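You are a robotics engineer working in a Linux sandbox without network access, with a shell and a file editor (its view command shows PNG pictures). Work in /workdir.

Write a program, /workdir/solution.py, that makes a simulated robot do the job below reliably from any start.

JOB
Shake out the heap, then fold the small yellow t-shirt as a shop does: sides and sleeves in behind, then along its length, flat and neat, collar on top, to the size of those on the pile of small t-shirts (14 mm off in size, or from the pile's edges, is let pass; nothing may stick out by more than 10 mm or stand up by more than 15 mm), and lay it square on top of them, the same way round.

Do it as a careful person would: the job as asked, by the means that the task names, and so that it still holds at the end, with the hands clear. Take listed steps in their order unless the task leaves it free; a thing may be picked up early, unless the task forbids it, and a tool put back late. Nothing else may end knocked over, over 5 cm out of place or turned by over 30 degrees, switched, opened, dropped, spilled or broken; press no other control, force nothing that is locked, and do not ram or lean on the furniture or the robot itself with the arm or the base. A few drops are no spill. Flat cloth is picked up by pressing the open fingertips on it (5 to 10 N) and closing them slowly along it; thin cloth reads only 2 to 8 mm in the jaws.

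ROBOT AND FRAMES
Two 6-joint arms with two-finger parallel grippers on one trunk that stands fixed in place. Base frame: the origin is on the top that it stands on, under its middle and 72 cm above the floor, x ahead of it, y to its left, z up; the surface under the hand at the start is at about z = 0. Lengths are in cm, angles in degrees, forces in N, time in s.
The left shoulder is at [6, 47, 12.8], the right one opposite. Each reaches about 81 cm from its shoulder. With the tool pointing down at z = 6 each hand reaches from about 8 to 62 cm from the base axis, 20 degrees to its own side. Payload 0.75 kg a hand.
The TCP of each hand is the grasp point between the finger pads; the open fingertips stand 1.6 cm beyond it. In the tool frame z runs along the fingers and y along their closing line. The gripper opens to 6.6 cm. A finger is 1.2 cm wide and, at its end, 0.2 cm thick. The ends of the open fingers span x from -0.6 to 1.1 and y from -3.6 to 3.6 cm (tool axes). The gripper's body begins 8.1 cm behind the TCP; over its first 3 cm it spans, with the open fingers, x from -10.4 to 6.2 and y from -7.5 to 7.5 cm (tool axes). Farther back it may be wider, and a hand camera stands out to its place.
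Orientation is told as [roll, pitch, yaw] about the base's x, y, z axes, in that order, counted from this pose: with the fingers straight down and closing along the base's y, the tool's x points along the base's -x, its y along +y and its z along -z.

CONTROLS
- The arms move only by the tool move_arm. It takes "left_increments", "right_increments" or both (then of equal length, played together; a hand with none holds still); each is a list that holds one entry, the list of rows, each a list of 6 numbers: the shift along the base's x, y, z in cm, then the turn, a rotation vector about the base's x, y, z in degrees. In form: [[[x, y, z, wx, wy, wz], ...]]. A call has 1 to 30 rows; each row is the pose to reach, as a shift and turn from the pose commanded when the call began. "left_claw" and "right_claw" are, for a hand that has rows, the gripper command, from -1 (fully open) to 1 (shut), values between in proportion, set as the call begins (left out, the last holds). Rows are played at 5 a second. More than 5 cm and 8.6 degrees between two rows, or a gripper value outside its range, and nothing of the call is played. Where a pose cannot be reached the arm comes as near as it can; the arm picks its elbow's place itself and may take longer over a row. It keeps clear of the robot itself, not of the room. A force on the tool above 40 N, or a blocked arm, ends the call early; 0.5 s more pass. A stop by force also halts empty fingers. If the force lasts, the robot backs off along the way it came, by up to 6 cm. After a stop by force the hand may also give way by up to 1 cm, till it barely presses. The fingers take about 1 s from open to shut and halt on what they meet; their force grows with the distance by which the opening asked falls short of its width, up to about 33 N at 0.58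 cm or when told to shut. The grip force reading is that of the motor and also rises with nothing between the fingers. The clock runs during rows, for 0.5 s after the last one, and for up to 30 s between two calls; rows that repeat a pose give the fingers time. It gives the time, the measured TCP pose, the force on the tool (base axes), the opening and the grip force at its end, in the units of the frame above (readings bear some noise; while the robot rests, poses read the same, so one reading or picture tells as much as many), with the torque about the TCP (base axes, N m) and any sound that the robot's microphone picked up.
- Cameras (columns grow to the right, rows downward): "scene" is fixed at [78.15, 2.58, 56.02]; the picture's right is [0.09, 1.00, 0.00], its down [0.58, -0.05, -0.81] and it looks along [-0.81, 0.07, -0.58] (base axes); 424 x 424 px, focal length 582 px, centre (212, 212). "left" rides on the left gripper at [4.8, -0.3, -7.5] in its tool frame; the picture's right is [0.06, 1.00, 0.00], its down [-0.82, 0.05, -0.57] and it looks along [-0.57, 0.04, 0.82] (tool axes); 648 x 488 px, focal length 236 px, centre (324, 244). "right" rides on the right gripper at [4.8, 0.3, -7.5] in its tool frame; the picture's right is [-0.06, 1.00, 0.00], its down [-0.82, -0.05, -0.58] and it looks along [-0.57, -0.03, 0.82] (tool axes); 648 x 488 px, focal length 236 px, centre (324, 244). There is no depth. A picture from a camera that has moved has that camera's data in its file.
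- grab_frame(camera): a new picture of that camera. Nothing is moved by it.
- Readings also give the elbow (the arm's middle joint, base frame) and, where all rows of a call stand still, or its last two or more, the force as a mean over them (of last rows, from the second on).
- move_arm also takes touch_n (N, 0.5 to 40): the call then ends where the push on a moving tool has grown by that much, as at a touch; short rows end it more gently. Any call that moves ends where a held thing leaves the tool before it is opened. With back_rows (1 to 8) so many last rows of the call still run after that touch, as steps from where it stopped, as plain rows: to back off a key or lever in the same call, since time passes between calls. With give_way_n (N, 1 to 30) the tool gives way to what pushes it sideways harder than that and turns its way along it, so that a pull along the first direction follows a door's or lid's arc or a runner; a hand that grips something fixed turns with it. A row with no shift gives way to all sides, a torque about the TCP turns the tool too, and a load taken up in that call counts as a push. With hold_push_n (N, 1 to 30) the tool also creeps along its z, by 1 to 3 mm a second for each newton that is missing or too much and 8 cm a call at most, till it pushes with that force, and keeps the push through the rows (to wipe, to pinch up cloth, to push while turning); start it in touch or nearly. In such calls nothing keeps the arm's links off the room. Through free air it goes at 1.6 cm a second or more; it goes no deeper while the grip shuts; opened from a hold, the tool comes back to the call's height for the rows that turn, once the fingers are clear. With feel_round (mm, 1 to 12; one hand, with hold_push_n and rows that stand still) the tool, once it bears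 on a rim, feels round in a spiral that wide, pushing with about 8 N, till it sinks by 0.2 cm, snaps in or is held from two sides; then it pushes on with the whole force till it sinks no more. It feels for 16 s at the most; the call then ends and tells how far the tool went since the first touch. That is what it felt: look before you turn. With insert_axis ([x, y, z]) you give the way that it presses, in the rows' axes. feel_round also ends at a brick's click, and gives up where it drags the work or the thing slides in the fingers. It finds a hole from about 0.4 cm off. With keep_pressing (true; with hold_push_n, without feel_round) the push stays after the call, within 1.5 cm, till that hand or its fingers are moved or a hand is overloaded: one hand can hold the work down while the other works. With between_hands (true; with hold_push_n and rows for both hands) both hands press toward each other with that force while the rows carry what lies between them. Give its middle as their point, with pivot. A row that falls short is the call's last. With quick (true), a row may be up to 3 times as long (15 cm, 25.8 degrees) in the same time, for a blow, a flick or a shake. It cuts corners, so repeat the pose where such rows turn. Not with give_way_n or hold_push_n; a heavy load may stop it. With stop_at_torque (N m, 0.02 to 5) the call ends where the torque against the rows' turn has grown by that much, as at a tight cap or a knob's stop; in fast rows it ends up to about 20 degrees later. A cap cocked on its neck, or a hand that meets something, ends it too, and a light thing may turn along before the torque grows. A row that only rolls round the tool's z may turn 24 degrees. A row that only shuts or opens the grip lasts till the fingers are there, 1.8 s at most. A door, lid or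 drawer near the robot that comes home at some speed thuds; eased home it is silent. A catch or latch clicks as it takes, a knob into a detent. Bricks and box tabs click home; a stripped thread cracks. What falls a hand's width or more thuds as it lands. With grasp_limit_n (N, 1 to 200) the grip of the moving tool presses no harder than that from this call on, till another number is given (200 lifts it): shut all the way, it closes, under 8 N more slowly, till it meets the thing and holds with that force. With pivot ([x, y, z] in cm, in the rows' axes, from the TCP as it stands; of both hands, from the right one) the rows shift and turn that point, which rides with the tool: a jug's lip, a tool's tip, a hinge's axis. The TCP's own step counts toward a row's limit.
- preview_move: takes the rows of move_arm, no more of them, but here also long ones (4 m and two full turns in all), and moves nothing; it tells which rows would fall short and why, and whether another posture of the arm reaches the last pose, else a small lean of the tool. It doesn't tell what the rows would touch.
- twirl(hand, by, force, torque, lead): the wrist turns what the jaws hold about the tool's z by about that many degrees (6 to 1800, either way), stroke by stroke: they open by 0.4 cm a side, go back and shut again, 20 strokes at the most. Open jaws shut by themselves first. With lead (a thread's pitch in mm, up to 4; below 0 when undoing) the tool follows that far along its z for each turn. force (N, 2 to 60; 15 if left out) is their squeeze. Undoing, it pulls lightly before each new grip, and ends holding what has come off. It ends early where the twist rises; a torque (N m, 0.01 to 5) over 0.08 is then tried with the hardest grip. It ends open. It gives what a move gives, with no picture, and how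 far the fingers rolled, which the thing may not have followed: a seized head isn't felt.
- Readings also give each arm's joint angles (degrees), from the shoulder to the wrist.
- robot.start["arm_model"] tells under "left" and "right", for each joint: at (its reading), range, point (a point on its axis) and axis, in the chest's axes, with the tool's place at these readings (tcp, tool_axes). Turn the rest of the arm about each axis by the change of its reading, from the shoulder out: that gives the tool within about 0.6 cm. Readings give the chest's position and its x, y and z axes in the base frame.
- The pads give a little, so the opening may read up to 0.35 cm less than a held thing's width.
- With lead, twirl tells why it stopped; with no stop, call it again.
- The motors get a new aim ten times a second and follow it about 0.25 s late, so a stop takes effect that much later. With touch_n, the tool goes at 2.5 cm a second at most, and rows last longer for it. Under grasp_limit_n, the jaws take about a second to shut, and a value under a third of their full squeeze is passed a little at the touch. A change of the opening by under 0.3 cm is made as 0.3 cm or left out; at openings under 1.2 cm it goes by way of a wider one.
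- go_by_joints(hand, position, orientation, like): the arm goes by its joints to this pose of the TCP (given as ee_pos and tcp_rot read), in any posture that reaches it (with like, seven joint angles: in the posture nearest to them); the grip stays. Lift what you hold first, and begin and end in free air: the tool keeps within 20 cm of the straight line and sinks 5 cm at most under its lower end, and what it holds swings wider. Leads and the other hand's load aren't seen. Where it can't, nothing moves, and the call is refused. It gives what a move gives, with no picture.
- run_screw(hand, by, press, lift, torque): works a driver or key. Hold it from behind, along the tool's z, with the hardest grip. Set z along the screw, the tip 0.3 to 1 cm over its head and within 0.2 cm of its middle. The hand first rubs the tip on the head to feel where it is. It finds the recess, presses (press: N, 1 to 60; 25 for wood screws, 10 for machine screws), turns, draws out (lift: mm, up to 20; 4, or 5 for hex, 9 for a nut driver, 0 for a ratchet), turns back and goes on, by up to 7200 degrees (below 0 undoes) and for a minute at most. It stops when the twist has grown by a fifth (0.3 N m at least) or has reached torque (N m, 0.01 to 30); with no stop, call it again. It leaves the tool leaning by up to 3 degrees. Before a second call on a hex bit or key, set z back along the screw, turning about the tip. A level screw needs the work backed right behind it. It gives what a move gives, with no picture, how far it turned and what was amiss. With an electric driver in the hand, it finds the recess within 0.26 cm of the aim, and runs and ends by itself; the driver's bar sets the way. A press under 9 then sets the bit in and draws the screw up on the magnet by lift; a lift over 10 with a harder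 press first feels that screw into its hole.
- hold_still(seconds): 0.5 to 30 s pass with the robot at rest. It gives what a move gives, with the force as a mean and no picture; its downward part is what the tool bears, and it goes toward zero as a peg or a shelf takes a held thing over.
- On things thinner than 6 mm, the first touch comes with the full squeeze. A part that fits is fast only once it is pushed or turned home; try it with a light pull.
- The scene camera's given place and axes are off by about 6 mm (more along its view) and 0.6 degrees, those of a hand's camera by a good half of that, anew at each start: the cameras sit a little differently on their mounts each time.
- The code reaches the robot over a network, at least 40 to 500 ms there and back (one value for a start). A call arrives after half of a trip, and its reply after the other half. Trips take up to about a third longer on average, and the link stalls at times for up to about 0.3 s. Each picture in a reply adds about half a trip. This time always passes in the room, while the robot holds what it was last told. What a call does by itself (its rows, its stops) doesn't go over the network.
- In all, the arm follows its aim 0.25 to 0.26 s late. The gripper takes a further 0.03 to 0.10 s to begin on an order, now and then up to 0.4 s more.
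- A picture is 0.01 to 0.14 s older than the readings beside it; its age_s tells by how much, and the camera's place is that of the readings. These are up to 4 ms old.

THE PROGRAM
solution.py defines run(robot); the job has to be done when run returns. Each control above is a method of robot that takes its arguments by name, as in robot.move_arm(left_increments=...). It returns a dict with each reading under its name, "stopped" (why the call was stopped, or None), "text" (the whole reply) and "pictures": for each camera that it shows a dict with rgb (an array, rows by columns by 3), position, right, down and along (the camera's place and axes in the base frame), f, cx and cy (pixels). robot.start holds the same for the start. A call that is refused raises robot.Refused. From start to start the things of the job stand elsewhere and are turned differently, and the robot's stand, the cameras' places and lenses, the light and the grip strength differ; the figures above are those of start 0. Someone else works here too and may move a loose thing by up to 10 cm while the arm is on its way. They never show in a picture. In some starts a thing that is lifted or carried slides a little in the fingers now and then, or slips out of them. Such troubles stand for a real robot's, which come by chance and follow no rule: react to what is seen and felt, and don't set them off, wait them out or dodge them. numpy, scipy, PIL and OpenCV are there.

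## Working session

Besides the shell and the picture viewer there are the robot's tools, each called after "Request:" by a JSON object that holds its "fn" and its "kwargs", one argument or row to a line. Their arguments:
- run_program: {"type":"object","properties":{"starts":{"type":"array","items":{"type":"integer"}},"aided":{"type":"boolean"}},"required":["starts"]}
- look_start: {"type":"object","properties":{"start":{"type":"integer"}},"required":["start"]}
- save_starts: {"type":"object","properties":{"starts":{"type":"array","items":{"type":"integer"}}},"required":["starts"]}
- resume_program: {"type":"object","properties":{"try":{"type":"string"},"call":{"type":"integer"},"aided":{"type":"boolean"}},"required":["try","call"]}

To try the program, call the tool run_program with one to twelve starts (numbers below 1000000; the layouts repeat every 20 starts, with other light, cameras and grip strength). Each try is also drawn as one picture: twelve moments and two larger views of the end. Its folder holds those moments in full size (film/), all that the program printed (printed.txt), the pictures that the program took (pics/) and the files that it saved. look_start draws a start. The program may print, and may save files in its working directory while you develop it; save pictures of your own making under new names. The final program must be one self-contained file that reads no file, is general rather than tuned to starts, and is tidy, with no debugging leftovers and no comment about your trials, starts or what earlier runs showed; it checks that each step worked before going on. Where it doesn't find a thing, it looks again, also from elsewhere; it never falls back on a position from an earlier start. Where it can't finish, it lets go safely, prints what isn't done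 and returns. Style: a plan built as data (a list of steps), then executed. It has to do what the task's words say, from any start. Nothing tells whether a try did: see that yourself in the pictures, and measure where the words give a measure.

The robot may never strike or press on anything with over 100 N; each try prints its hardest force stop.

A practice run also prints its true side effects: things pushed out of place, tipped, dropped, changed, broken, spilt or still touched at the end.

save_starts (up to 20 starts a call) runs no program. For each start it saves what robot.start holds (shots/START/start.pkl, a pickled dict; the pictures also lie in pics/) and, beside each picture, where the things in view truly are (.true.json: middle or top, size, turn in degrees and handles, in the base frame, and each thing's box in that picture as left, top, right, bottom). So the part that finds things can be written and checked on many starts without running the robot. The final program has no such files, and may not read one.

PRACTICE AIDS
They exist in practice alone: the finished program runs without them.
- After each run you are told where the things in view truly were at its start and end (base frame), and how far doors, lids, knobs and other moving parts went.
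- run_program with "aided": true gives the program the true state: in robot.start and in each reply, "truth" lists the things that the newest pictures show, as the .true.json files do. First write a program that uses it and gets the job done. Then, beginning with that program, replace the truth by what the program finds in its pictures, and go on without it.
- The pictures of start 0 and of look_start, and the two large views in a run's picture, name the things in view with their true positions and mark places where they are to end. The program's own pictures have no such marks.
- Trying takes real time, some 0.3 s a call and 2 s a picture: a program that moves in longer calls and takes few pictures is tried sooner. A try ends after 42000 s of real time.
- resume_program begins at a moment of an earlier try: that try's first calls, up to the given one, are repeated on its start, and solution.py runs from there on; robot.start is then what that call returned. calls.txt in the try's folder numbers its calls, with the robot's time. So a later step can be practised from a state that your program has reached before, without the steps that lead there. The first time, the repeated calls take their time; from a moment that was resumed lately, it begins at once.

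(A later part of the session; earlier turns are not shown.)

```bash
cd /workdir; cat src/i_job.py
```

```text
# ---------------------------------------------------------------- the job

# Places (x, y, z, yaw, lean) of the left and the right hand from which the cameras' errors are found.
LOOKOUTS = [((22, 14, 21, 0, 0), (30, -35, 21, 0, 0)), ((38, 14, 16, -90, 0), (34, -30, 28, 90, 0)),
            ((36, 14, 26, -50, 28), (32, -16, 18, 60, 0))]
SIGHTS = ((8, 90), (40, 0), (40, 120), (40, 240))  # Slants and bearings for close looks at the pile.
MOST_SHAKES, MOST_SETBACKS = 12, 8


class Job(Hands):
    """The steps of the job. Each one ends by looking whether it has worked."""

    def __init__(self, robot):
        super().__init__(robot)
        self.scene = self.cloth = self.frame = self.pile = self.home = self.hem = self.stacked = None
        self.folded, self.spent, self.shakes = [], [], 0

    def take(self, *arguments, **options):
        self.cloth = None
        super().take(*arguments, **options)

    def look_over(self):
        views = [self.look(camera, picture) for camera, picture in self.robot.start["pictures"].items()
                 if self.state is self.robot.start or camera == "scene"]
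        self.scene = next(view for view in views if view.camera == "scene")
        stations = [{hand: Pose(np.array(tip, float), attitude(yaw, lean, outward(hand, tip)))
                     for hand, (*tip, yaw, lean) in zip(HANDS, places)} for places in LOOKOUTS]
        for station in stations + [PARK]:
            self.move(station, step=10, rest=1)
            views += [self.look(hand) for hand in HANDS]
        self.errors, support = fit_camera_errors(views)
        self.robot.say("cal", support, {k: np.round(v, 3).tolist() for k, v in self.errors.items()})  # DEV
        for hand in HANDS:
            self.take_stock(hand)
        if min(support.values()) < 100:
            raise Setback("the cameras do not agree")
        self.cloth = Cloth([view for view in views if view.camera in HANDS])
        self.pile = next(filter(None, map(pile_in, views)), None)
        self.find_pile()

    # ------------------------------------------------------------ shaking out

    def shake_out(self):
        """Hangs the shirt by two ends, then by its hem, until it lies flat and face up with its collar away."""
        self.folded, self.stacked = [], None
        while True:
            cloth = self.cloth = self.cloth or self.survey()
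            if cloth.patch.area < 60:
                self.look_over()
                raise Setback("the shirt is not in sight")
            match = best_match(cloth.patch)
            flat = match.filled > 0.8 and all(match.near(place, side, 4.5) > 0.25
                                              for place in (NECK, HEM_CORNER) for side in (1, -1))
            face_up = flowers_face_up(cloth, match.frame) if flat else None
            self.robot.say("state", round(match.score, 2), round(match.filled, 2), flat, face_up, round(match.frame.up))  # DEV
            if face_up and abs(wrap(match.frame.up - FOLDING_PLACE.up)) < 15 \
                    and norm(match.frame.origin - FOLDING_PLACE.origin) < 8:
                self.frame, self.hem = match.frame, None
                return
            self.shakes += 1
            if self.shakes > MOST_SHAKES:
                raise Setback("the shirt will not lie flat")
            ends = [end for end in cloth.loose_ends() if self.pile.beyond(end.point) > 3.5]
            self.hang_by_hem(cloth, ends, match, face_up) or self.shake_by_ends(cloth, ends) or self.draw_in(cloth)

    def hang_by_hem(self, cloth, ends, match, face_up):
        """Lays the shirt out from its hem; if that would leave it face down, lays it sideways to change hands."""
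        places, self.hem, known = self.hem, None, self.hem is not None or face_up is not None
        if face_up is not None or places is None:
            places = {hand: match.frame.point(HEM_CORNER, SIDE[hand] * (-1 if face_up is False else 1))
                      for hand in HANDS}
        corners = [min(ends, key=lambda end: norm(end.point - places[hand]) - 3 * end.worth, default=None)
                   for hand in HANDS]
        if not ends or not known and match.score < 0.36 \
                or any(norm(corner.point - places[hand]) > 3.5 for hand, corner in zip(HANDS, corners)):
            return False
        grips = [corner_grip(corner) for corner in corners]

        def route(shares):
            hang = Hang(shares, HEM_DROP, HEM_SPAN)
            crossed = abs(wrap(azimuth(grips[0].point - grips[1].point) - 90)) > 125
            if not known or (shares["left"] is grips[0]) != crossed:
                return hang.lift() + hang.lay(SIDEWAYS if known and crossed else INWARD, 20, 1.5)

        try:
            hold = choose_hold(grips, route)
        except Setback:
            return False
        hang, right_way = Hang(hold.grips, HEM_DROP, HEM_SPAN), hold.grips["left"] is grips[0] if known else None
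        shows = [] if known else showing_places(hang, hold.yaws, self.scene)[:5:4]
        self.take(cloth, hold)
        self.carry(hang.lift(*shows[0]) if shows else hang.lift(), step=7)
        for middle, line in shows:
            if right_way is None:
                self.carry([hang.held(middle, HEM_DROP + 5, line)], rest=2)
                right_way = front_faces_away(self.look("scene"), *(self.pose(hand).tip for hand in HANDS))
                self.robot.say("facing", right_way, middle, line)  # DEV
        lay = hang.lay(SIDEWAYS, 0, 1.5) if right_way is False else hang.lay(INWARD, 20, 1.5)
        self.carry(lay[:-1], step=6)
        if right_way is False:
            self.hem = {OTHER[hand]: pose.tip for hand, pose in lay[-1].items()}
        self.let_go(lay[-1])
        self.robot.say("did", "swap" if self.hem else "hem")  # DEV
        return True

    def shake_by_ends(self, cloth, ends):
        """Shakes the shirt by two clear corners that lie far apart, if it can be not by the same two as before."""
        def promise(pair):
            again = sum(all(min(norm(end.point - point) for point in points) < 4 for end in pair)
                        for points in self.spent[-2:])
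            return norm(pair[0].point - pair[1].point) * np.prod([min(end.worth, 0.45) for end in pair]) * 0.5 ** again

        def route(shares):
            return Hang(shares, END_DROP).lift() + Hang(shares, END_DROP, WIDEST_SPAN).lay(AWAY)

        pairs = [pair for pair in itertools.combinations(ends, 2) if norm(pair[0].point - pair[1].point) > 12]
        for pair in sorted(pairs, key=promise, reverse=True)[:6]:
            with contextlib.suppress(Setback):
                hold = choose_hold([corner_grip(end) for end in pair], route)
                break
        else:
            return False
        hang = Hang(hold.grips, END_DROP)
        self.take(cloth, hold, flat=False)
        self.carry(hang.lift(), step=8)
        self.draw_taut(hang)
        self.play({hand: [self.aim[hand].shifted(-6 * UP)] * 2 + [self.aim[hand]] * 2 for hand in HANDS}, quick=True)
        self.check_hold()
        lay = hang.lay(AWAY)
        self.carry(lay[:-1], step=6)
        self.let_go(lay[-1])
        self.spent = [[at(pose.tip) for pose in lay[-1].values()]]
        self.robot.say("did (ends)", round(hang.span, 1))  # DEV
        return True

    def draw_taut(self, hang):
        """Parts the hands until the cloth holds them back."""
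        for hand in HANDS:
            self.take_stock(hand)
        while hang.span < WIDEST_SPAN:
            hang.span = min(max(hang.span + 5, 25), WIDEST_SPAN)
            self.carry(hang.lift()[-1:])
            reached = norm(self.pose("left").tip - self.pose("right").tip)
            self.robot.say("stretch", round(hang.span, 1), round(reached, 1))  # DEV
            if hang.span - reached > 1.8:
                hang.span = reached - 1
                return

    def draw_in(self, cloth):
        """Picks the shirt up with one hand, wherever it can be pinched, and draws it out in the middle of the table."""
        on_pile = self.pile.beyond(cloth.patch.centre) < -2
        floor = PILE_HEIGHT if on_pile else 0.0
        cloth = Cloth(cloth.views, floor + 2)
        spots = cloth.patch.outline - 2.5 * cloth.patch.normals
        clear = self.pile.beyond(spots) < -2.5 if on_pile else self.pile.beyond(spots) > 5

        def route(shares):
            return [{hand: wish(tip) for hand in shares} for tip in
                    (at(grip.point, 25), at(MIDDLE - (6, 0, 0), 40), at(MIDDLE + (10, 0, 0), 5), at(MIDDLE + (14, 0, 0), 1))]

        for k in np.random.default_rng(self.shakes).permutation(np.flatnonzero(clear))[:20]:
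            grip = Grip(spots[k], azimuth(cloth.patch.normals[k]) + 90, 45, 4.5)
            with contextlib.suppress(Setback):
                hold = choose_hold([grip], route)
                break
        else:
            raise Setback("no hand can get at the shirt")
        self.take(cloth, hold, floor, flat=False)
        self.carry(route(hold.grips), step=6)
        self.let_go()
        self.robot.say("did draw")  # DEV

    # ------------------------------------------------------------ folding

    def check_folds(self):
        """Finds the shirt anew, and whether it lies flat with the folded sides tucked in."""
        if self.cloth is None:
            self.cloth = self.survey(0.7 if self.folded else 0.3)
            if self.cloth.patch.area < 380:
                raise Spoilt("the shirt is bunched up")
            limits = [side * (CREASE[side] + 0.3 if side in self.folded else CUFF_TOP[0]) for side in (-1, 1)]
            match = Match(self.cloth.patch, self.frame, np.c_[np.clip(PATTERN[:, 0], *limits), PATTERN[:, 1]])
            self.frame = match.frame
            across = self.frame.place(self.cloth.patch.outline)[:, 0]
            self.robot.say("edges", np.round(self.frame.origin, 1), round(self.frame.up), round(match.filled, 2), round(match.score, 2), np.round([extent(self.cloth.patch, self.frame, 0, d, 3.5) for d in (4, 11, 17, 25, 31)], 1).T.tolist(), self.robot.shirt["top_z"])  # DEV
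            if match.filled < 0.8 or any((side * across).max() > CREASE[side] + 3.5 for side in self.folded):
                raise Spoilt("the shirt does not lie flat with its sides in")
        return self.cloth

    def fold_side(self, side):
        cloth, frame = self.check_folds(), self.frame
        goal = Frame(frame.point((1.5, 0), side), frame.up) if self.folded else FOLDING_PLACE
        height = np.clip((side * frame.place(cloth.patch.outline)[:, 0]).max() - CREASE[side] + 0.5, 9.5, 11.5)

        def route(grips):
            return side_route(grips, frame, goal, side, height)

        hold = choose_hold(side_grips(cloth.patch, frame, side), route)
        stations = route(hold.grips)
        self.take(cloth, hold)
        self.carry(stations[:4], step=3.5)
        self.level_hands()
        self.carry(stations[4:-1], step=2.5)
        self.let_go(stations[-1], 2.2)
        self.robot.say("folded", side, round(height, 1))  # DEV
        self.frame, self.folded = goal, self.folded + [side]
        self.check_folds()

    def level_hands(self):
        """Count the next move from the heights that the hands have got to, and keep the pull between them."""
        for hand in HANDS:
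            rise = (self.pose(hand).tip - self.aim[hand].tip)[2] * UP
            self.command[hand], self.aim[hand] = self.command[hand].shifted(rise), self.aim[hand].shifted(rise)

    def fold_onto_pile(self):
        cloth, frame = self.check_folds(), self.frame
        top, bottom = extent(cloth.patch, frame, 1, 0, 5.5)
        down = (top + bottom) / 2 + 0.7
        right, left = extent(cloth.patch, frame, 0, down)
        fold = Frame(frame.point(((left + right) / 2, down)), frame.up)

        def route(grips):
            return length_route(grips, fold, down - top, self.pile)

        hold = choose_hold([Grip(frame.point((across, down)), frame.up, 0, LIFT_GAP)
                            for across in (left - LIFT_INSET, right + LIFT_INSET)], route)
        self.take(cloth, hold)
        self.robot.say("pinched", [self.gap(h) for h in HANDS], [round(57 * p.rot[2, 0]) for p in hold.poses.values()])  # DEV
        self.carry(route(hold.grips)[:3], step=3.5, rest=1)
        self.look("scene")  # DEV
        for seen in filter(None, (pile_in(self.look(hand)) for hand in HANDS)):
            if norm(seen.centre - self.pile.centre) > 2.5:
                self.pile = seen._replace(up=self.pile.up + wrap(2 * (seen.up - self.pile.up)) / 2)
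        stations = route(hold.grips)
        self.carry(stations[2:4], step=3.5)
        for hand in HANDS:
            self.take_stock(hand)
        self.carry(stations[4:-1], step=3)
        self.robot.say("laid", [(np.round(self.pose(h).tip - self.aim[h].tip, 1).tolist(), self.gap(h)) for h in HANDS]); self.look("right")  # DEV
        self.let_go(stations[-1], 2.8)
        self.robot.say("folded length")  # DEV
        self.measure_stack()

    # ------------------------------------------------------------ the pile

    def stack_in(self, views):
        """The outline of the yellow shirt on the pile."""
        patch = Cloth(views, PILE_HEIGHT + 2, self.pile.beyond(MAP) < 10).patch
        return patch if patch.area > 150 else None

    def pile_under(self, shirt):
        """The pile has moved as the shirt on it has."""
        was, pile = self.stacked
        return pile._replace(centre=shirt.frame.point(was.frame.place(pile.centre)), up=pile.up + shirt.up - was.up)

    def find_pile(self):
        """Looks at the pile from close by, and round about if it is not where it was."""
        self.park()
        places = [self.pile.centre] if self.pile else []
        for place, sight in itertools.product(places + [at((32, y)) for y in (-30, -45, -15)], SIGHTS[:2]):
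            view = self.look_from(at(place, PILE_HEIGHT), *sight)
            stack = self.stacked and self.stack_in([view])
            pile = self.pile_under(fit_box(stack, self.pile.up)) if stack else pile_in(view)
            if pile:
                self.pile = pile
                self.robot.say("pile", np.round(pile.centre[:2], 1), round(pile.up), [(t["centre"][:2], round(wrap(t["yaw"] + 90))) for k, t in sorted(self.robot.things.items())[::-1] if "folded" in k])  # DEV
                return
        raise Setback("the pile is not in sight")

    def slide_pile(self, pushes):
        self.park()
        for _, push in sorted(pushes, key=lambda option: option[0])[:200]:
            with contextlib.suppress(Setback):
                hand, approach, stations = push_poses(push)
                break
        else:
            raise Setback("no hand can slide the pile")
        self.robot.say("push", hand, np.round(push.goal.centre[:2], 1), round(push.goal.up), "risk", round(push.risk, 2))  # DEV
        self.go(*approach, stations[0], step=9, rest=1, gaps={hand: FULL_GAP})
        self.take_stock(hand)
        self.pile = push.goal
        self.go(*stations[1:-2], step=2)
        self.go(*stations[-2:])
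        self.find_pile()

    def fetch_pile(self):
        self.find_pile()
        self.home = self.home or self.pile
        for _ in range(4):
            if out_of_hand(self.pile) < 0.5:
                self.park()
                return
            self.slide_pile(pushes_into_reach(self.pile, self.check_folds().patch.outline))
        raise Setback("the pile is not within reach of both hands")

    def return_pile(self):
        if self.home is None:
            return
        self.find_pile()
        for _ in range(4):
            if norm(self.pile.centre - self.home.centre) < 2.7 and abs(wrap(self.pile.up - self.home.up)) < 17:
                return
            self.slide_pile(pushes_toward(self.pile, self.home))
        raise Setback("the pile is not back in its place")

    def measure_stack(self):
        """What is amiss with the shirt on the pile, if anything."""
        self.park()
        patch = self.stack_in([self.look_from(at(self.pile.centre, PILE_HEIGHT + 2), slant, self.pile.up + bearing)
                               for slant, bearing in SIGHTS])
        self.park()
        if not patch:
            raise Spoilt("the shirt is not on the pile")
        box = fit_box(patch, self.pile.up)
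        self.stacked = box, self.pile
        self.robot.say("box", round(box.width, 1), round(box.length, 1), "out", round(self.pile.beyond(patch.outline).max(), 1), "stick", round(box.beyond(patch.outline).max(), 1), "rel", np.round(self.pile.frame.place(box.centre), 1), round(wrap(box.up - self.pile.up)), "ext", np.round([self.pile.frame.place(patch.outline).min(0), self.pile.frame.place(patch.outline).max(0)], 1).T.tolist(), "top", self.robot.shirt["top_z"])  # DEV


class Step(NamedTuple):
    name: str
    action: object
    arguments: tuple = ()


SLIDE_BACK = Step("slide the pile back to its place", Job.return_pile)
PLAN = [Step("find the heap and the pile", Job.look_over),
        Step("shake the shirt out and lay it face up", Job.shake_out),
        Step("fold one side and its sleeve in behind", Job.fold_side, (-1,)),
        Step("fold the other side and its sleeve in behind", Job.fold_side, (1,)),
        Step("slide the pile to where both hands reach it", Job.fetch_pile),
        Step("fold the shirt along its length onto the pile", Job.fold_onto_pile),
        SLIDE_BACK,
        Step("look the finished pile over", Job.measure_stack)]


def run(robot):
    job, steps, setbacks = Job(robot), list(PLAN), 0
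    while steps:
        try:
            steps[0].action(job, *steps[0].arguments)
            steps.pop(0)
        except (Setback, robot.Refused) as trouble:
            print(f"Could not {steps[0].name}: {trouble}")
            robot.say("setback", steps[0].name[:9], trouble)  # DEV
            job.put_down()
            setbacks += 1
            if isinstance(trouble, Spoilt):
                steps = [SLIDE_BACK] + PLAN[1:]
            if setbacks >= MOST_SETBACKS:
                print("Not done: " + "; ".join(step.name for step in steps))
                steps = [SLIDE_BACK] if setbacks == MOST_SETBACKS else []
    job.park()
```

```bash
cd /workdir; cat src/h_routes.py src/f_hands.py
```

```text
# ---------------------------------------------------------------- the routes of the hands

class Lay(NamedTuple):
    """How a hanging shirt is drawn out on the table: where the hands end, their course and how long their run is."""
    end: np.ndarray
    course: float
    run: float

    @property
    def line(self):
        """The azimuth from the right hand to the left one."""
        return (self.course + 120) % 180 - 30


AWAY, SIDEWAYS, INWARD = Lay(at((46.5, 4.5)), 0, 30), Lay(at((27, -1)), -90, 17), Lay(at((14, 3)), 192, 35)
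END_DROP, HEM_DROP, HEM_SPAN, WIDEST_SPAN = 28, 33, 23.5, 36
# Where the shirt lies to be folded, and how far from its middle line its right and its left side are creased.
FOLDING_PLACE = Frame(at((47.05, 6.4)), 12.0)
CREASE = {-1: 6.9, 1: 7.3}
LIFT_INSET, LIFT_GAP = 3.2, 5.5


class Hang:
    """A shirt that hangs from both hands by its drop."""

    def __init__(self, grips, drop, span=None):
        self.points, self.drop = {hand: grip.point for hand, grip in grips.items()}, drop
        apart = self.points["left"] - self.points["right"]
        self.line, self.span = 90 + wrap(azimuth(apart) - 90), span or min(norm(apart) - 2, WIDEST_SPAN)

    def held(self, middle, z, line, slack=0.0, lean=0.0, toward=0.0):
        return {hand: wish(at(middle + SIDE[hand] * (self.span - slack) / 2 * heading(line), z),
                           line - self.line, lean, toward) for hand in HANDS}

    def lift(self, middle=MIDDLE, line=90):
        start, spin = np.mean(list(self.points.values()), 0), line - self.line
        return [{hand: wish(at(point + 0.2 * (middle - start), 7)) for hand, point in self.points.items()},
                self.held((start + middle) / 2, self.drop / 2 + 7, self.line + 0.3 * spin, 1),
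                self.held(middle, self.drop + 3, self.line + 0.7 * spin), self.held(middle, self.drop + 5, line)]

    def lay(self, lay, lean=0.0, brush=0.0):
        """The last station is where the opened fingers brush to."""
        stations = ((lay.run, self.drop + 2.5, 0, 0), (lay.run - 0.5, self.drop - 0.5, 0, 0), (6, 3.5, 0.5, 0.7),
                    (0, 0.9, 1, 1), (-brush, 1.4, 1, 1))
        return [self.held(lay.end - back * heading(lay.course), z, lay.line, slack, part * lean, lay.course + 180)
                for back, z, slack, part in stations]


def showing_places(hang, yaws, scene):
    """Where to hang the shirt so that the scene camera sees its lower end past the arms; the best first."""
    found = []
    for x, y, line in itertools.product((24, 30, 36, 42), (0, 6, 12), (70, 90, 110)):
        with contextlib.suppress(Setback):
            poses = eased({hand: Pose(tip, rot @ attitude(yaws[hand]))
                           for hand, (tip, rot) in hang.held(at((x, y)), hang.drop + 5, line).items()})
            targets = np.array([(x, y, z) + side * heading(line) for z in (2, 22) for side in (-5, 5)])
            sight = np.linspace(targets, scene.place, 25).reshape(-1, 1, 3)
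            clear = min((norm(sight - arm_balls(*item)) - RADII).min() for item in poses.items())
            inside = (scene.centre - abs(scene.pixels(targets) - scene.centre)).min()
            square = abs(unit(at(scene.place - (x, y, 0))) @ heading(line + 90))
            detour = norm(at((x, y)) - MIDDLE) / 40 + abs(line - 90) / 150
            found.append((min(clear, 4) / 4 + min(inside, 20) / 30 + 2 * min(square, 0.8) - detour, at((x, y)), line))
    return [place[1:] for place in sorted(found, key=lambda place: -place[0])]


def extent(patch, frame, axis, where, band=1.0):
    """The outline's least and greatest place across (axis 0) or down (axis 1), within a band of the other axis."""
    places = frame.place(patch.outline)
    within = places[abs(places[:, 1 - axis] - where) < band, axis]
    if not len(within):
        raise Spoilt("the shirt is out of shape")
    return within.min(), within.max()


def side_grips(patch, frame, side):
    """At both ends of the crease: on the shoulder and on the hem."""
    crease = CREASE[side]
    top, bottom = extent(patch, frame, 1, side * crease, 0.6)
    return [Grip(frame.point((crease, top + 1.6), side), frame.up + 90, 15, 3.0),
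            Grip(frame.point((crease, bottom - 0.9), side), frame.up + 45 * side, 15, 3.4)]


def side_route(grips, frame, goal, side, height):
    """Lifts the crease till side and sleeve hang from it, then carries it out over them to its place in the goal."""
    def station(grip, out, z, leaning, stretch, part):
        across, down = frame.place(grip.point)
        place = across + side * out, down + stretch * np.sign(down - HEM_MIDDLE[1] / 2)
        return wish(at((1 - part) * frame.point(place) + part * goal.point(place), z),
                    part * wrap(goal.up - frame.up), 30 * leaning, frame.up - 90 * side)

    return [{hand: station(grip, *values) for hand, grip in grips.items()}
            for values in ((-2, 3, 0, 0.5, 0), (-height, height, 0.4, 0.9, 0), (-height, height, 0.4, 0.9, 0),
                           (-6.8, 5.8, 0.8, 0.9, 0), (-4.5, 3.4, 1, 0.9, 0.15), (-1, 1.3, 1, 0.5, 1), (0, 1.9, 1, 0.5, 1))]


def length_route(grips, fold, half, pile):
    """Lifts the strip by its fold, sets both hanging ends on the pile's collar edge and draws the fold to the other."""
    ridge = LIFT_GAP / 2 - 0.7
    drop, end = half - ridge, PILE_LENGTH / 2 - 0.6 - ridge
    sides = {hand: fold.place(grip.point)[0] for hand, grip in grips.items()}
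    sides = {hand: across + 0.2 * np.sign(across) for hand, across in sides.items()}
    up = [{hand: wish(at(fold.point((across, 0)), z)) for hand, across in sides.items()}
          for z in (6, PILE_HEIGHT + drop + 2)]
    down = [{hand: wish(at(pile.frame.point((across, place)), PILE_HEIGHT + z), wrap(pile.up - fold.up), lean, pile.up)
             for hand, across in sides.items()}
            for place, z, lean in ((-9.2, drop + 2, 0), (-9, drop - 0.5, 0), (-3.8, drop - 5, 6), (end - 4.4, 4.2, 21),
                                   (end, 1.4, 30), (end + ridge + 1.5, 2.3, 30))]
    return up + down


# ---------------------------------------------------------------- taking hold of cloth

# From here the two hands' cameras see the whole work area, and each is out of the other's way.
PARK = {hand: Pose(np.array([27, 4 + 24.5 * SIDE[hand], 40]), attitude(-90 * SIDE[hand], 15)) for hand in HANDS}
MIDDLE = np.array([30.0, 6.0, 0.0])  # Of the part of the table that both hands reach.
CAMERA_PLACE = np.array([-4.8, 0, 9.1])
LEANS = np.array(sorted(((a, b, 0) for a, b in itertools.product(range(-60, 61, 5), repeat=2) if np.hypot(a, b) < 63),
                        key=norm))
LEAN_TURNS = Rotation.from_rotvec(LEANS, degrees=True).as_matrix()
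HOVER, PINCH_FORCE, EMPTY_GAP = 4.0, 8.0, 0.07


class Grip(NamedTuple):
    """Where to pinch, the azimuth of the closing line, by how much it may differ, and the opening."""
    point: np.ndarray
    line: float
    play: float = 30
    gap: float = 3.5


def corner_grip(corner):
    return Grip(corner.point + 1.3 * corner.inward, azimuth(corner.inward) + 90, 45)


def wish(tip, spin=0.0, lean=0.0, toward=0.0):
    """A place for the fingertips, with the hand's turn from where it stood, upright, when it took hold."""
    return Pose(tip, attitude(spin, lean, toward))


def holds(hand, grip):
    """The ways in which a hand can make a grip, as (cost, yaw, pose), the easiest first."""
    found = []
    for off, flip in itertools.product(np.arange(-grip.play, grip.play + 1, 15), (-90, 90)):
        yaw = grip.line + off + flip
        for lean in (0, 10, -10, 20, -20, 30, -28, 40):
            lowest_corner = attitude(yaw, lean) @ [np.interp(lean, [-10, 0, 10, 40], [0.6, 0, -0.6, -1.0]), 0, 0]
            pose = Pose(at(grip.point) - lowest_corner, attitude(yaw, lean))
            if in_reach(hand, pose) and in_reach(hand, pose.shifted(HOVER * UP), 0.5):
                roll = wrap(yaw - outward(hand, pose.tip))
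                found.append((abs(off) / 30 + abs(lean) / 40 + (lean / 30) ** 2 + (roll / 140) ** 2, yaw, pose))
    return sorted(found, key=lambda hold: hold[0])


def above(pose):
    return pose.shifted(HOVER * UP + 5 * pose.rot[:, 2])


def eased(station):
    """The same places with the hands leaning just enough for reach and for room between them."""
    poses = {**PARK, **station}
    fits = {hand: np.flatnonzero(in_reach(hand, Pose(tip, LEAN_TURNS @ rot))) if hand in station else np.array([0])
            for hand, (tip, rot) in poses.items()}
    for some in (slice(1), slice(30), slice(0, 150, 3), slice(0, None, 7)):
        pairs = dict(zip(HANDS, np.ix_(*(fits[hand][some] for hand in HANDS))))
        room = room_between({hand: Pose(tip, LEAN_TURNS[pairs[hand]] @ rot) for hand, (tip, rot) in poses.items()})
        if (room > 1).any():
            cost = np.where(room > 1, sum(norm(LEANS[pairs[hand]]) ** 2 for hand in HANDS), np.inf)
            best = dict(zip(HANDS, np.unravel_index(cost.argmin(), cost.shape)))
            return {hand: Pose(tip, LEAN_TURNS[fits[hand][some][best[hand]]] @ rot) for hand, (tip, rot) in station.items()}
    raise Setback("a place is out of reach")


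def passable(start, end):
    longest = max(norm(pose.tip - start[hand].tip) for hand, pose in end.items())
    steps = [{hand: start[hand].toward(pose, part) for hand, pose in end.items()}
             for part in np.linspace(0, 1, 4 + int(longest / 8))]
    return (all(room_between({**PARK, **step}) > 0 and all(in_reach(*item, 0) for item in step.items())
                for step in steps[1:-1])
            and all(abs(np.diff([wrist_roll(hand, step[hand]) for step in steps])).max() < 180 for hand in end))


def midway(hand, start, end):
    """The pose half way, with the wrist rolled the way round that its joint allows."""
    pose = start.toward(end, 0.5)
    roll = (wrist_roll(hand, start) + wrist_roll(hand, end)) / 2
    return Pose(pose.tip, pose.rot @ attitude(roll - wrist_roll(hand, pose)))


def way(start, end, halvings=3):
    """Stations that lead from start to end."""
    if passable(start, end):
        return [end]
    if not halvings:
        raise Setback("the way is blocked")
    middle = eased({hand: midway(hand, start[hand], pose) for hand, pose in end.items()})
    return way(start, middle, halvings - 1) + way(middle, end, halvings - 1)


def route_poses(start, yaws, wishes):
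    stations = [start]
    for wished in wishes:
        end = eased({hand: Pose(tip, rot @ attitude(yaws[hand])) for hand, (tip, rot) in wished.items()})
        stations += way(stations[-1], end)
    return stations[1:]


class Hold(NamedTuple):
    """For each hand its grip, and the yaw and the pose in which it makes it."""
    grips: dict
    yaws: dict
    poses: dict


def choose_hold(grips, route):
    """Which hand makes which grip, and how, so that the route (a function of {hand: grip}) can be gone after it."""
    options = []
    for order in itertools.permutations(HANDS, len(grips)):
        shares = dict(zip(order, grips))
        if route(shares):
            for choice in itertools.product(*(holds(*share) for share in shares.items())):
                cost = sum(cost - SIDE[hand] * pose.tip[1] / 20 for hand, (cost, _, pose) in zip(order, choice))
                options.append((cost, shares, choice))
    tried = set()
    for _, shares, choice in sorted(options, key=lambda option: option[0]):
        yaws, poses = ({hand: hold[k] for hand, hold in zip(shares, choice)} for k in (1, 2))
        if len(tried) < 40 and tuple(yaws.items()) not in tried and room_between({**PARK, **poses}) > 1:
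            tried.add(tuple(yaws.items()))
            with contextlib.suppress(Setback):
                way(PARK, eased({hand: above(pose) for hand, pose in poses.items()}))
                last = route_poses(poses, yaws, route(shares))[-1]
                way(PARK, eased({hand: above(pose) for hand, pose in last.items()}))
                return Hold(shares, yaws, poses)
    raise Setback("the hands cannot get at the cloth there")


def viewpoints(target, slant, bearing, distance=30):
    """Poses of the right hand whose camera sees the target past the fingers, from that side; the easiest first."""
    sight = -np.cos(np.radians(slant)) * UP - np.sin(np.radians(slant)) * heading(bearing)
    poses = []
    for yaw in range(0, 360, 15):
        rot = attitude(yaw, slant, bearing + 180) @ attitude(0, -50)
        poses.append(Pose(target - distance * sight - rot @ CAMERA_PLACE, rot))
    return sorted((pose for pose in poses if in_reach("right", pose, 2)),
                  key=lambda pose: -pose.rot[2, 2] - 0.2 * pose.rot[:, 0] @ heading(outward("right", pose.tip)))


def outline_shift(patch, closer, point):
    """By how much a closer look shows the outline round a point shifted, and how ill it fits even so."""
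    apart = norm(patch.outline - at(point))
    near = patch.outline[apart < apart.min() + 4]
    near = near[on_map(shrunk(closer.seen, 3), near) > 0.5]
    if len(near) < 6:
        return np.zeros(3), 0.0
    shifts = np.array([(x, y, 0) for x, y in itertools.product(np.arange(-1.5, 1.51, 0.1), repeat=2)])
    misfits = np.minimum(abs(on_map(closer.depth, near + shifts[:, None])), 1.5).mean(1)
    best = np.argmin(misfits + 0.08 * norm(shifts))
    return shifts[best], misfits[best]


class Hands(Arms):
    """Pinches cloth, carries it along a route and lets go."""

    def __init__(self, robot):
        super().__init__(robot)
        self.yaws, self.taken_at = {}, {}

    def park(self):
        stations = [PARK]
        with contextlib.suppress(Setback):
            stations = way(self.aim, PARK)
        if any(norm(self.aim[hand].tip - PARK[hand].tip) > 2 for hand in HANDS):
            self.move(*stations, step=10, rest=1, gaps=dict.fromkeys(HANDS, FULL_GAP))

    def survey(self, z=0.3):
        self.park()
        return Cloth([self.look(hand) for hand in HANDS], z)

    def look_from(self, target, slant, bearing):
        for pose in viewpoints(target, slant, bearing)[:8]:
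            with contextlib.suppress(Setback):
                way(PARK, {"right": pose})
                self.go(*way(self.aim, {"right": pose}), step=10, rest=1, gaps={"right": FULL_GAP})
                break
        return self.look("right")

    def take(self, cloth, hold, floor=0.0, flat=True):
        """Makes the grips of a hold, after a close look at each. The outline of flat cloth sets the aim right."""
        poses = {hand: pose.shifted(floor * UP) for hand, pose in hold.poses.items()}
        self.go(*way(self.aim, {**PARK, **eased({hand: above(pose) for hand, pose in poses.items()})}),
                {hand: pose.shifted((HOVER + cloth.z - floor) * UP) for hand, pose in poses.items()},
                step=10, rest=1, gaps={hand: grip.gap for hand, grip in hold.grips.items()})
        self.yaws, self.taken_at = hold.yaws, {}
        for hand, grip in hold.grips.items():
            self.take_stock(hand)
            shift, misfit = outline_shift(cloth.patch, Cloth([self.look(hand)], cloth.z).patch, grip.point)
            self.robot.say("aim", hand, np.round(grip.point, 1), np.round(shift, 1), round(misfit, 2))  # DEV
            if misfit > (0.8 if flat else 1.4):
                raise Setback("the shirt is no longer where it was seen")
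            if flat and misfit < 0.3:
                poses[hand] = poses[hand].shifted(shift)
        self.go(*({hand: pose.shifted(z * UP) for hand, pose in poses.items()} for z in (0.9, 0.1)), step=3)
        self.play({hand: [self.aim[hand]] * 3 for hand in poses}, dict.fromkeys(poses, 0), hold_push_n=PINCH_FORCE)
        self.check_hold()
        self.taken_at = poses

    def go(self, *stations, **options):
        if not self.move(*stations, **options):
            raise Setback(self.state["stopped"] or "a hand did not get to its place")

    def check_hold(self):
        if any(self.gap(hand) < EMPTY_GAP for hand in self.yaws):
            raise Setback("the cloth is not in the fingers")

    def carry(self, wishes, **options):
        self.go(*route_poses(self.aim, self.yaws, wishes), **options)
        self.check_hold()

    def let_go(self, brush=None, gap=3.0):
        """Opens the fingers, brushes them along to the wished places to lay the pinched ends down, and draws back."""
        ends = {hand: self.aim[hand] for hand in self.yaws}
        clear = {hand: pose.shifted(HOVER * UP) for hand, pose in ends.items()}
        with contextlib.suppress(Setback):
            ends = route_poses(self.aim, self.yaws, [brush])[-1] if brush else ends
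            clear = eased({hand: above(pose) for hand, pose in ends.items()})
        paths = {hand: [self.aim[hand].toward(end, part) for part in (0.1, 0.4, 1)]
                 + [end.toward(clear[hand], part) for part in (0.25, 0.6, 1)] for hand, end in ends.items()}
        if paths:
            self.play(paths, dict.fromkeys(paths, gap), quick=True)
        self.yaws = {}

    def put_down(self):
        """Brings what is still held down: where it was taken if it hangs low, else drawn out over the free table."""
        holding = [hand for hand in self.yaws if hand in self.taken_at and self.gap(hand) > EMPTY_GAP]
        if holding:
            stations = [{hand: pose.shifted(UP) for hand, pose in self.taken_at.items()}]
            if max(self.aim[hand].tip[2] for hand in holding) > 27:
                drawn = np.mean([SIDE[hand] for hand in holding]) * np.array([0, 9, 0])
                with contextlib.suppress(Setback):
                    stations = route_poses(self.aim, self.yaws, [
                        {hand: wish(MIDDLE + shift + (0, 9 * SIDE[hand], 0)) for hand in self.yaws}
                        for shift in ((-6, 0, 38) - drawn, (12, 0, 2) + drawn)])
            self.move(*stations)
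        self.let_go()
```

```bash
cd /workdir; cat src/a_base.py src/c_move.py src/g_push.py
```

```text
import contextlib
import itertools
from typing import NamedTuple

import cv2
import numpy as np
from scipy.ndimage import (binary_fill_holes, distance_transform_edt, gaussian_filter1d, map_coordinates,
                           maximum_filter1d, minimum_filter1d)
from scipy.optimize import least_squares
from scipy.spatial import cKDTree
from scipy.spatial.transform import Rotation

# ---------------------------------------------------------------- geometry

HANDS = ("left", "right")
SIDE = {"left": 1, "right": -1}
OTHER = {"left": "right", "right": "left"}
SHOULDER = {hand: np.array([6.0, 47.0 * SIDE[hand], 12.8]) for hand in HANDS}
UPPER_ARM, FOREARM, WRIST_TO_TIP, TCP_TO_TIP = 30.6, 30.0, 21.6, 1.6
FULL_GAP = 6.6
UP = np.array([0.0, 0.0, 1.0])


def norm(v):
    return np.sqrt(np.square(v).sum(-1))


def unit(v):
    return np.asarray(v, float) / np.maximum(norm(v), 1e-9)[..., None]


def dot(a, b):
    return (a * b).sum(-1)


def cross(a, b):
    return a[..., [1, 2, 0]] * b[..., [2, 0, 1]] - a[..., [2, 0, 1]] * b[..., [1, 2, 0]]


def at(point, z=0.0):
    """The point at height z over or under the given one."""
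    return np.array([point[0], point[1], z], float)


def heading(degrees):
    return np.array([np.cos(np.radians(degrees)), np.sin(np.radians(degrees)), 0.0])


def azimuth(v):
    return np.degrees(np.arctan2(v[1], v[0]))


def wrap(degrees):
    return (degrees + 180) % 360 - 180


def turn(vector):
    """Rotation matrix of a rotation vector in degrees."""
    return cv2.Rodrigues(np.radians(np.asarray(vector, float)))[0]


def turn_between(a, b):
    return Rotation.from_matrix(b @ a.T).as_rotvec(degrees=True)


def attitude(yaw, lean=0.0, toward=None):
    """The fingers turned by yaw, their tips leaning toward an azimuth (the yaw, if none is given)."""
    return turn(lean * heading((yaw if toward is None else toward) - 90)) @ turn(yaw * UP)


class Pose(NamedTuple):
    """The point between the fingertips, and the hand's turn from pointing straight down."""
    tip: np.ndarray
    rot: np.ndarray

    @property
    def tcp(self):
        return self.tip + TCP_TO_TIP * self.rot[:, 2]

    def shifted(self, by):
        return Pose(self.tip + by, self.rot)

    def toward(self, other, part):
        return Pose(self.tip + part * (other.tip - self.tip),
                    turn(part * turn_between(self.rot, other.rot)) @ self.rot)


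def outward(hand, point):
    """Azimuth of a point as seen from the hand's shoulder."""
    return azimuth(at(point) - SHOULDER[hand])


def joint_lines(hand, pose):
    """A point on each of the six joint axes and its direction, from the shoulder out. Takes many poses at once."""
    shoulder, along = SHOULDER[hand], -pose.rot[..., 2]
    wrist = pose.tip - WRIST_TO_TIP * along
    reach, span = unit(wrist - shoulder), np.clip(norm(wrist - shoulder), 5, UPPER_ARM + FOREARM - 0.01)[..., None]
    across = unit(cross(UP, reach))
    ahead = (UPPER_ARM ** 2 + span ** 2 - FOREARM ** 2) / (2 * span)
    elbow = shoulder + ahead * reach + np.sqrt(UPPER_ARM ** 2 - ahead ** 2) * cross(reach, across)
    forearm = unit(wrist - elbow)
    hinge = unit(cross(forearm, along))
    return [(shoulder, UP), (shoulder, across), (elbow, across), (wrist, forearm), (wrist, hinge), (wrist, along)]


def displaced(lines, offsets, point, rot):
    """Where a frame on the hand gets to when each joint is turned by its offset."""
    for (origin, axis), offset in zip(lines[::-1], offsets[::-1]):
        step = turn(axis * offset)
        point, rot = origin + step @ (point - origin), step @ rot
    return point, rot


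# Balls (x, y, z, radius) round the fingers, their rail, the camera, the motor and the wrist, from the fingertips.
HAND_BALLS = np.array([[0, 0, 1.5, 1.5], [0, -2, 6.5, 2.6], [0, 2, 6.5, 2.6], [0, -5, 11.2, 3.4], [0, 5, 11.2, 3.4],
                       [-3, 0, 12, 4], [7, 0, 13, 4.6], [0, 0, 17, 4], [0, 0, 21.6, 4.5]])
FOREARM_BALLS = np.linspace(0.2, 1, 5)[:, None]
RADII = np.r_[HAND_BALLS[:, 3], np.full(len(FOREARM_BALLS), 4.0)]


def arm_balls(hand, pose):
    """The middles of balls that cover the hand and the forearm."""
    (elbow, _), (wrist, _) = joint_lines(hand, pose)[2:4]
    return np.concatenate([pose.tip + HAND_BALLS[:, :3] @ pose.rot.swapaxes(-1, -2),
                           wrist[..., None, :] + FOREARM_BALLS * (elbow - wrist)[..., None, :]], -2)


def room_between(poses):
    a, b = (arm_balls(hand, poses[hand]) for hand in HANDS)
    return (norm(a[..., None, :] - b[..., None, :, :]) - RADII[:, None] - RADII).min((-1, -2))


def wrist_roll(hand, pose):
    hinge = joint_lines(hand, pose)[4][1]
    return np.degrees(np.arctan2(dot(hinge, pose.rot[..., 0]), dot(hinge, pose.rot[..., 1])))


def in_reach(hand, pose, spare=1.0):
    """Whether the arm gets there with its wrist bent and clear of the table, the post, the wall and itself."""
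    _, (shoulder, across), (elbow, _), (wrist, forearm), (_, hinge), (_, along) = joint_lines(hand, pose)
    bend = np.degrees(np.arccos(np.clip(dot(forearm, along), -1, 1)))
    balls, body = arm_balls(hand, pose), slice(3, len(HAND_BALLS))
    own_arm = [at(shoulder, 4)] + [shoulder + part * (elbow - shoulder)[..., None, :] for part in np.arange(0, 1, 0.2)]
    margins = [norm(wrist - shoulder) - 14, 59.8 - norm(wrist - shoulder), (elbow[..., 2] - 24) / 1.5,
               (bend - 12) / 6, (121 - bend) / 4, (dot(hinge, across) + 0.5) / 0.3,
               (dot(hinge, pose.rot[..., 1]) + 0.98) / 0.05, SHOULDER["left"][1] + 2.5 - elbow[..., 1],
               (balls[..., body, 2] - RADII[body]).min(-1),
               (norm(balls[..., :2]) - RADII - np.where(balls[..., 2] < 10, 4.0, 2.5)).min(-1),
               *((norm(balls[..., body, :] - spot) - RADII[body]).min(-1) - 5 for spot in own_arm)]
    return np.min(margins, 0) > spare
# ---------------------------------------------------------------- arms

SAG = 1.1  # A hand that has borne on something hangs lower by this much once it is free.


class Setback(Exception):
    """A step did not work out."""


class Spoilt(Setback):
    """The shirt does not lie as it should and has to be shaken out again."""


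class Arms:
    """Moves the fingertips to true poses, making up for the errors that the cameras have shown."""

    def __init__(self, robot):
        self.robot, self.state = robot, robot.start
        self.errors = {name: 0 * spread for name, spread in SPREAD.items()}
        self.command = {hand: self.reading(hand) for hand in HANDS}
        self.aim = dict(self.command)
        self.table_colours = {}

    def reading(self, hand):
        rot = Rotation.from_euler("xyz", self.state[hand + "_tcp_rot"], degrees=True).as_matrix()
        return Pose(np.array(self.state[hand + "_ee_pos"]) - TCP_TO_TIP * rot[:, 2], rot)

    def pose(self, hand):
        reading = self.reading(hand)
        return Pose(*displaced(joint_lines(hand, reading), self.errors[hand][:6], *reading))

    def gap(self, hand):
        return self.state[hand + "_finger_gap"]

    def look(self, camera, picture=None):
        picture = picture or self.robot.grab_frame(camera=camera)["pictures"][camera]
        hand = (self.reading(camera), self.gap(camera)) if camera in HANDS else ()
        view = View(camera, picture, *hand, table_colour=self.table_colours.get(camera))
        self.table_colours.setdefault(camera, view.table_colour)
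        view.correct(self.errors[camera])
        return view

    def play(self, paths, gaps=None, **options):
        """Play one pose a row for each hand; gaps are the finger openings to set at the start."""
        count = max(map(len, paths.values()))
        for first in range(0, count, 30):
            call, ends = dict(options), {}
            for hand, path in paths.items():
                poses = [path[min(row, len(path) - 1)] for row in range(first, min(first + 30, count))]
                told = [Pose(*displaced(joint_lines(hand, p), -self.errors[hand][:6], *p)) for p in poses]
                start = self.command[hand]
                call[hand + "_increments"] = [[np.r_[p.tcp - start.tcp, turn_between(start.rot, p.rot)].tolist()
                                               for p in told]]
                if gaps and hand in gaps:
                    call[hand + "_claw"] = float(1 - 2 * gaps[hand] / FULL_GAP)
                ends[hand] = told[-1], poses[-1]
            self.state = self.robot.move_arm(**call)
            arrived = not self.state["stopped"] and all(norm(self.reading(hand).tip - told.tip) < 4
                                                        for hand, (told, _) in ends.items())
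            for hand in paths:
                self.command[hand], self.aim[hand] = ends[hand]
                if self.state["stopped"] or "hold_push_n" in options:
                    self.take_stock(hand, SAG)
                elif not arrived or "out of reach" in self.state["text"]:
                    self.take_stock(hand)
            if not arrived:
                return False
        return True

    def take_stock(self, hand, sag=0.0):
        """Count the next move from where the hand has got to, which makes up for its trailing."""
        self.command[hand], self.aim[hand] = self.reading(hand).shifted(-sag * UP), self.pose(hand).shifted(-sag * UP)

    def move(self, *stations, gaps=None, step=4.5, rest=0, **options):
        """Go through stations ({hand: pose}) on straight lines, by step cm a row at the most."""
        quick = step > 4.5
        paths = {hand: [self.aim[hand]] for station in stations for hand in station}
        for station in stations:
            legs = {hand: (path[-1], station.get(hand, path[-1])) for hand, path in paths.items()}
            rows = max(max(norm(b.tip - a.tip) / step, norm(turn_between(a.rot, b.rot)) / (20 if quick else 7.5))
                       for a, b in legs.values())
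            rows = max(1, int(np.ceil(rows)))
            for hand, (a, b) in legs.items():
                paths[hand] += [a.toward(b, (row + 1) / rows) for row in range(rows)]
        if quick:
            options["quick"] = True
        return self.play({hand: path[1:] + path[-1:] * rest for hand, path in paths.items()}, gaps, **options)




# ---------------------------------------------------------------- sliding the pile

PUSH_HEIGHT, TURN_DRAG = 1.0, 27.0


class Push(NamedTuple):
    """Two fingertips slide the pile along an arc: where they meet it, and the azimuth in which they face it."""
    pile: Box
    goal: Box
    touch: np.ndarray
    facing: float
    risk: float

    def at_part(self, part):
        """The place of the touch, and the pile's turn, after so much of the way."""
        spin, chord = wrap(self.goal.up - self.pile.up), self.goal.centre - self.pile.centre
        stretch = part * np.sinc(part * spin / 360) / np.sinc(spin / 360)
        centre = self.pile.centre + stretch * turn((part - 1) * spin / 2 * UP) @ chord
        return centre + turn(part * spin * UP) @ (self.touch - self.pile.centre), part * spin


def plan_push(pile, goal):
    """The push along one arc to the goal. Its risk is under 1 where the fingers neither slip nor lose touch."""
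    spin, chord = wrap(goal.up - pile.up), goal.centre - pile.centre
    course = azimuth(chord) - spin / 2
    quarter = round(wrap(course - pile.up) / 90)
    facing = pile.up + 90 * quarter
    depth, breadth = (pile.width, pile.length) if quarter % 2 else (pile.length, pile.width)
    slant = np.radians(wrap(course - facing))
    lever = -TURN_DRAG * np.radians(spin) / max(norm(chord), 0.1) / np.cos(slant) - depth / 2 * np.tan(slant)
    along = np.clip(lever, 5 - breadth / 2, breadth / 2 - 5)
    risk = max(abs(slant) / 0.4, abs(lever - along) / 1.5, abs(spin) / max(norm(chord), 0.1) / 4)
    return Push(pile, goal, pile.centre - depth / 2 * heading(facing) + along * heading(facing + 90), facing, risk)


def push_poses(push):
    """A hand and its poses: high before the pile, low before it, along the arc, back from it and high again."""
    for lean, hand, flip in itertools.product((22, 15, 8), HANDS[::-1], (0, 180)):
        def pose(part, back, z):
            touch, spin = push.at_part(part)
            facing = push.facing + spin
            return Pose(at(touch - back * heading(facing), z), attitude(facing + flip, lean, facing))

        poses = [pose(0, 3.5, 13), pose(0, 3, 4), pose(0, 2.5, PUSH_HEIGHT),
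                 *(pose(part, 0.6, PUSH_HEIGHT) for part in np.linspace(0, 1, 7)), pose(1, 3, 1.5), pose(1, 5, 13)]
        if all(in_reach(hand, p) for p in poses) and all(passable({hand: a}, {hand: b}) for a, b in zip(poses, poses[1:])):
            with contextlib.suppress(Setback):
                way(PARK, {hand: poses[-1]})
                return hand, way(PARK, {hand: poses[0]}), [{hand: p} for p in poses[1:]]
    raise Setback("no hand can push the pile that way")


def out_of_hand(pile):
    """By how much the pile stands too far for the left hand, or too near to the trunk for the right one."""
    stretch = max(norm(at(pile.frame.point((4.5, down)) - SHOULDER["left"])) for down in (-9, 9.5))
    return max(stretch - 68.3, 2 * (21 - pile.frame.point((-5.8, 9.5))[0]))


def pushes_into_reach(pile, outline):
    """Pushes that bring the pile within reach of both hands and keep it off the outline, with their costs."""
    for x, y, spin in itertools.product(range(22, 40), range(-26, -10), range(-25, 46, 5)):
        goal = pile._replace(centre=at((x, y)), up=pile.up + spin)
        if out_of_hand(goal) < 0 and goal.beyond(outline).min() > 2.5:
            push = plan_push(pile, goal)
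            yield (max(push.risk, 0.5) + norm(goal.centre - pile.centre) / 25 + abs(spin) / 100
                   + max(out_of_hand(goal), -2) / 4 + max(x - 29, 0) / 15), push


def pushes_toward(pile, home):
    """Pushes that end at or near the pile's own place, or else half way there, with their costs."""
    for part, x, y, spin in itertools.product((1, 0.5), *[(-6, -4, -2, -1, 0, 1, 2, 4, 6)] * 2, range(-24, 25, 6)):
        push = plan_push(pile, pile._replace(centre=pile.centre + part * (home.centre - pile.centre) + (x, y, 0),
                                             up=pile.up + part * wrap(home.up - pile.up) + spin))
        yield 4 * max(push.risk, 0.7) + np.hypot(x, y) + abs(spin) / 6 - 10 * part, push
```

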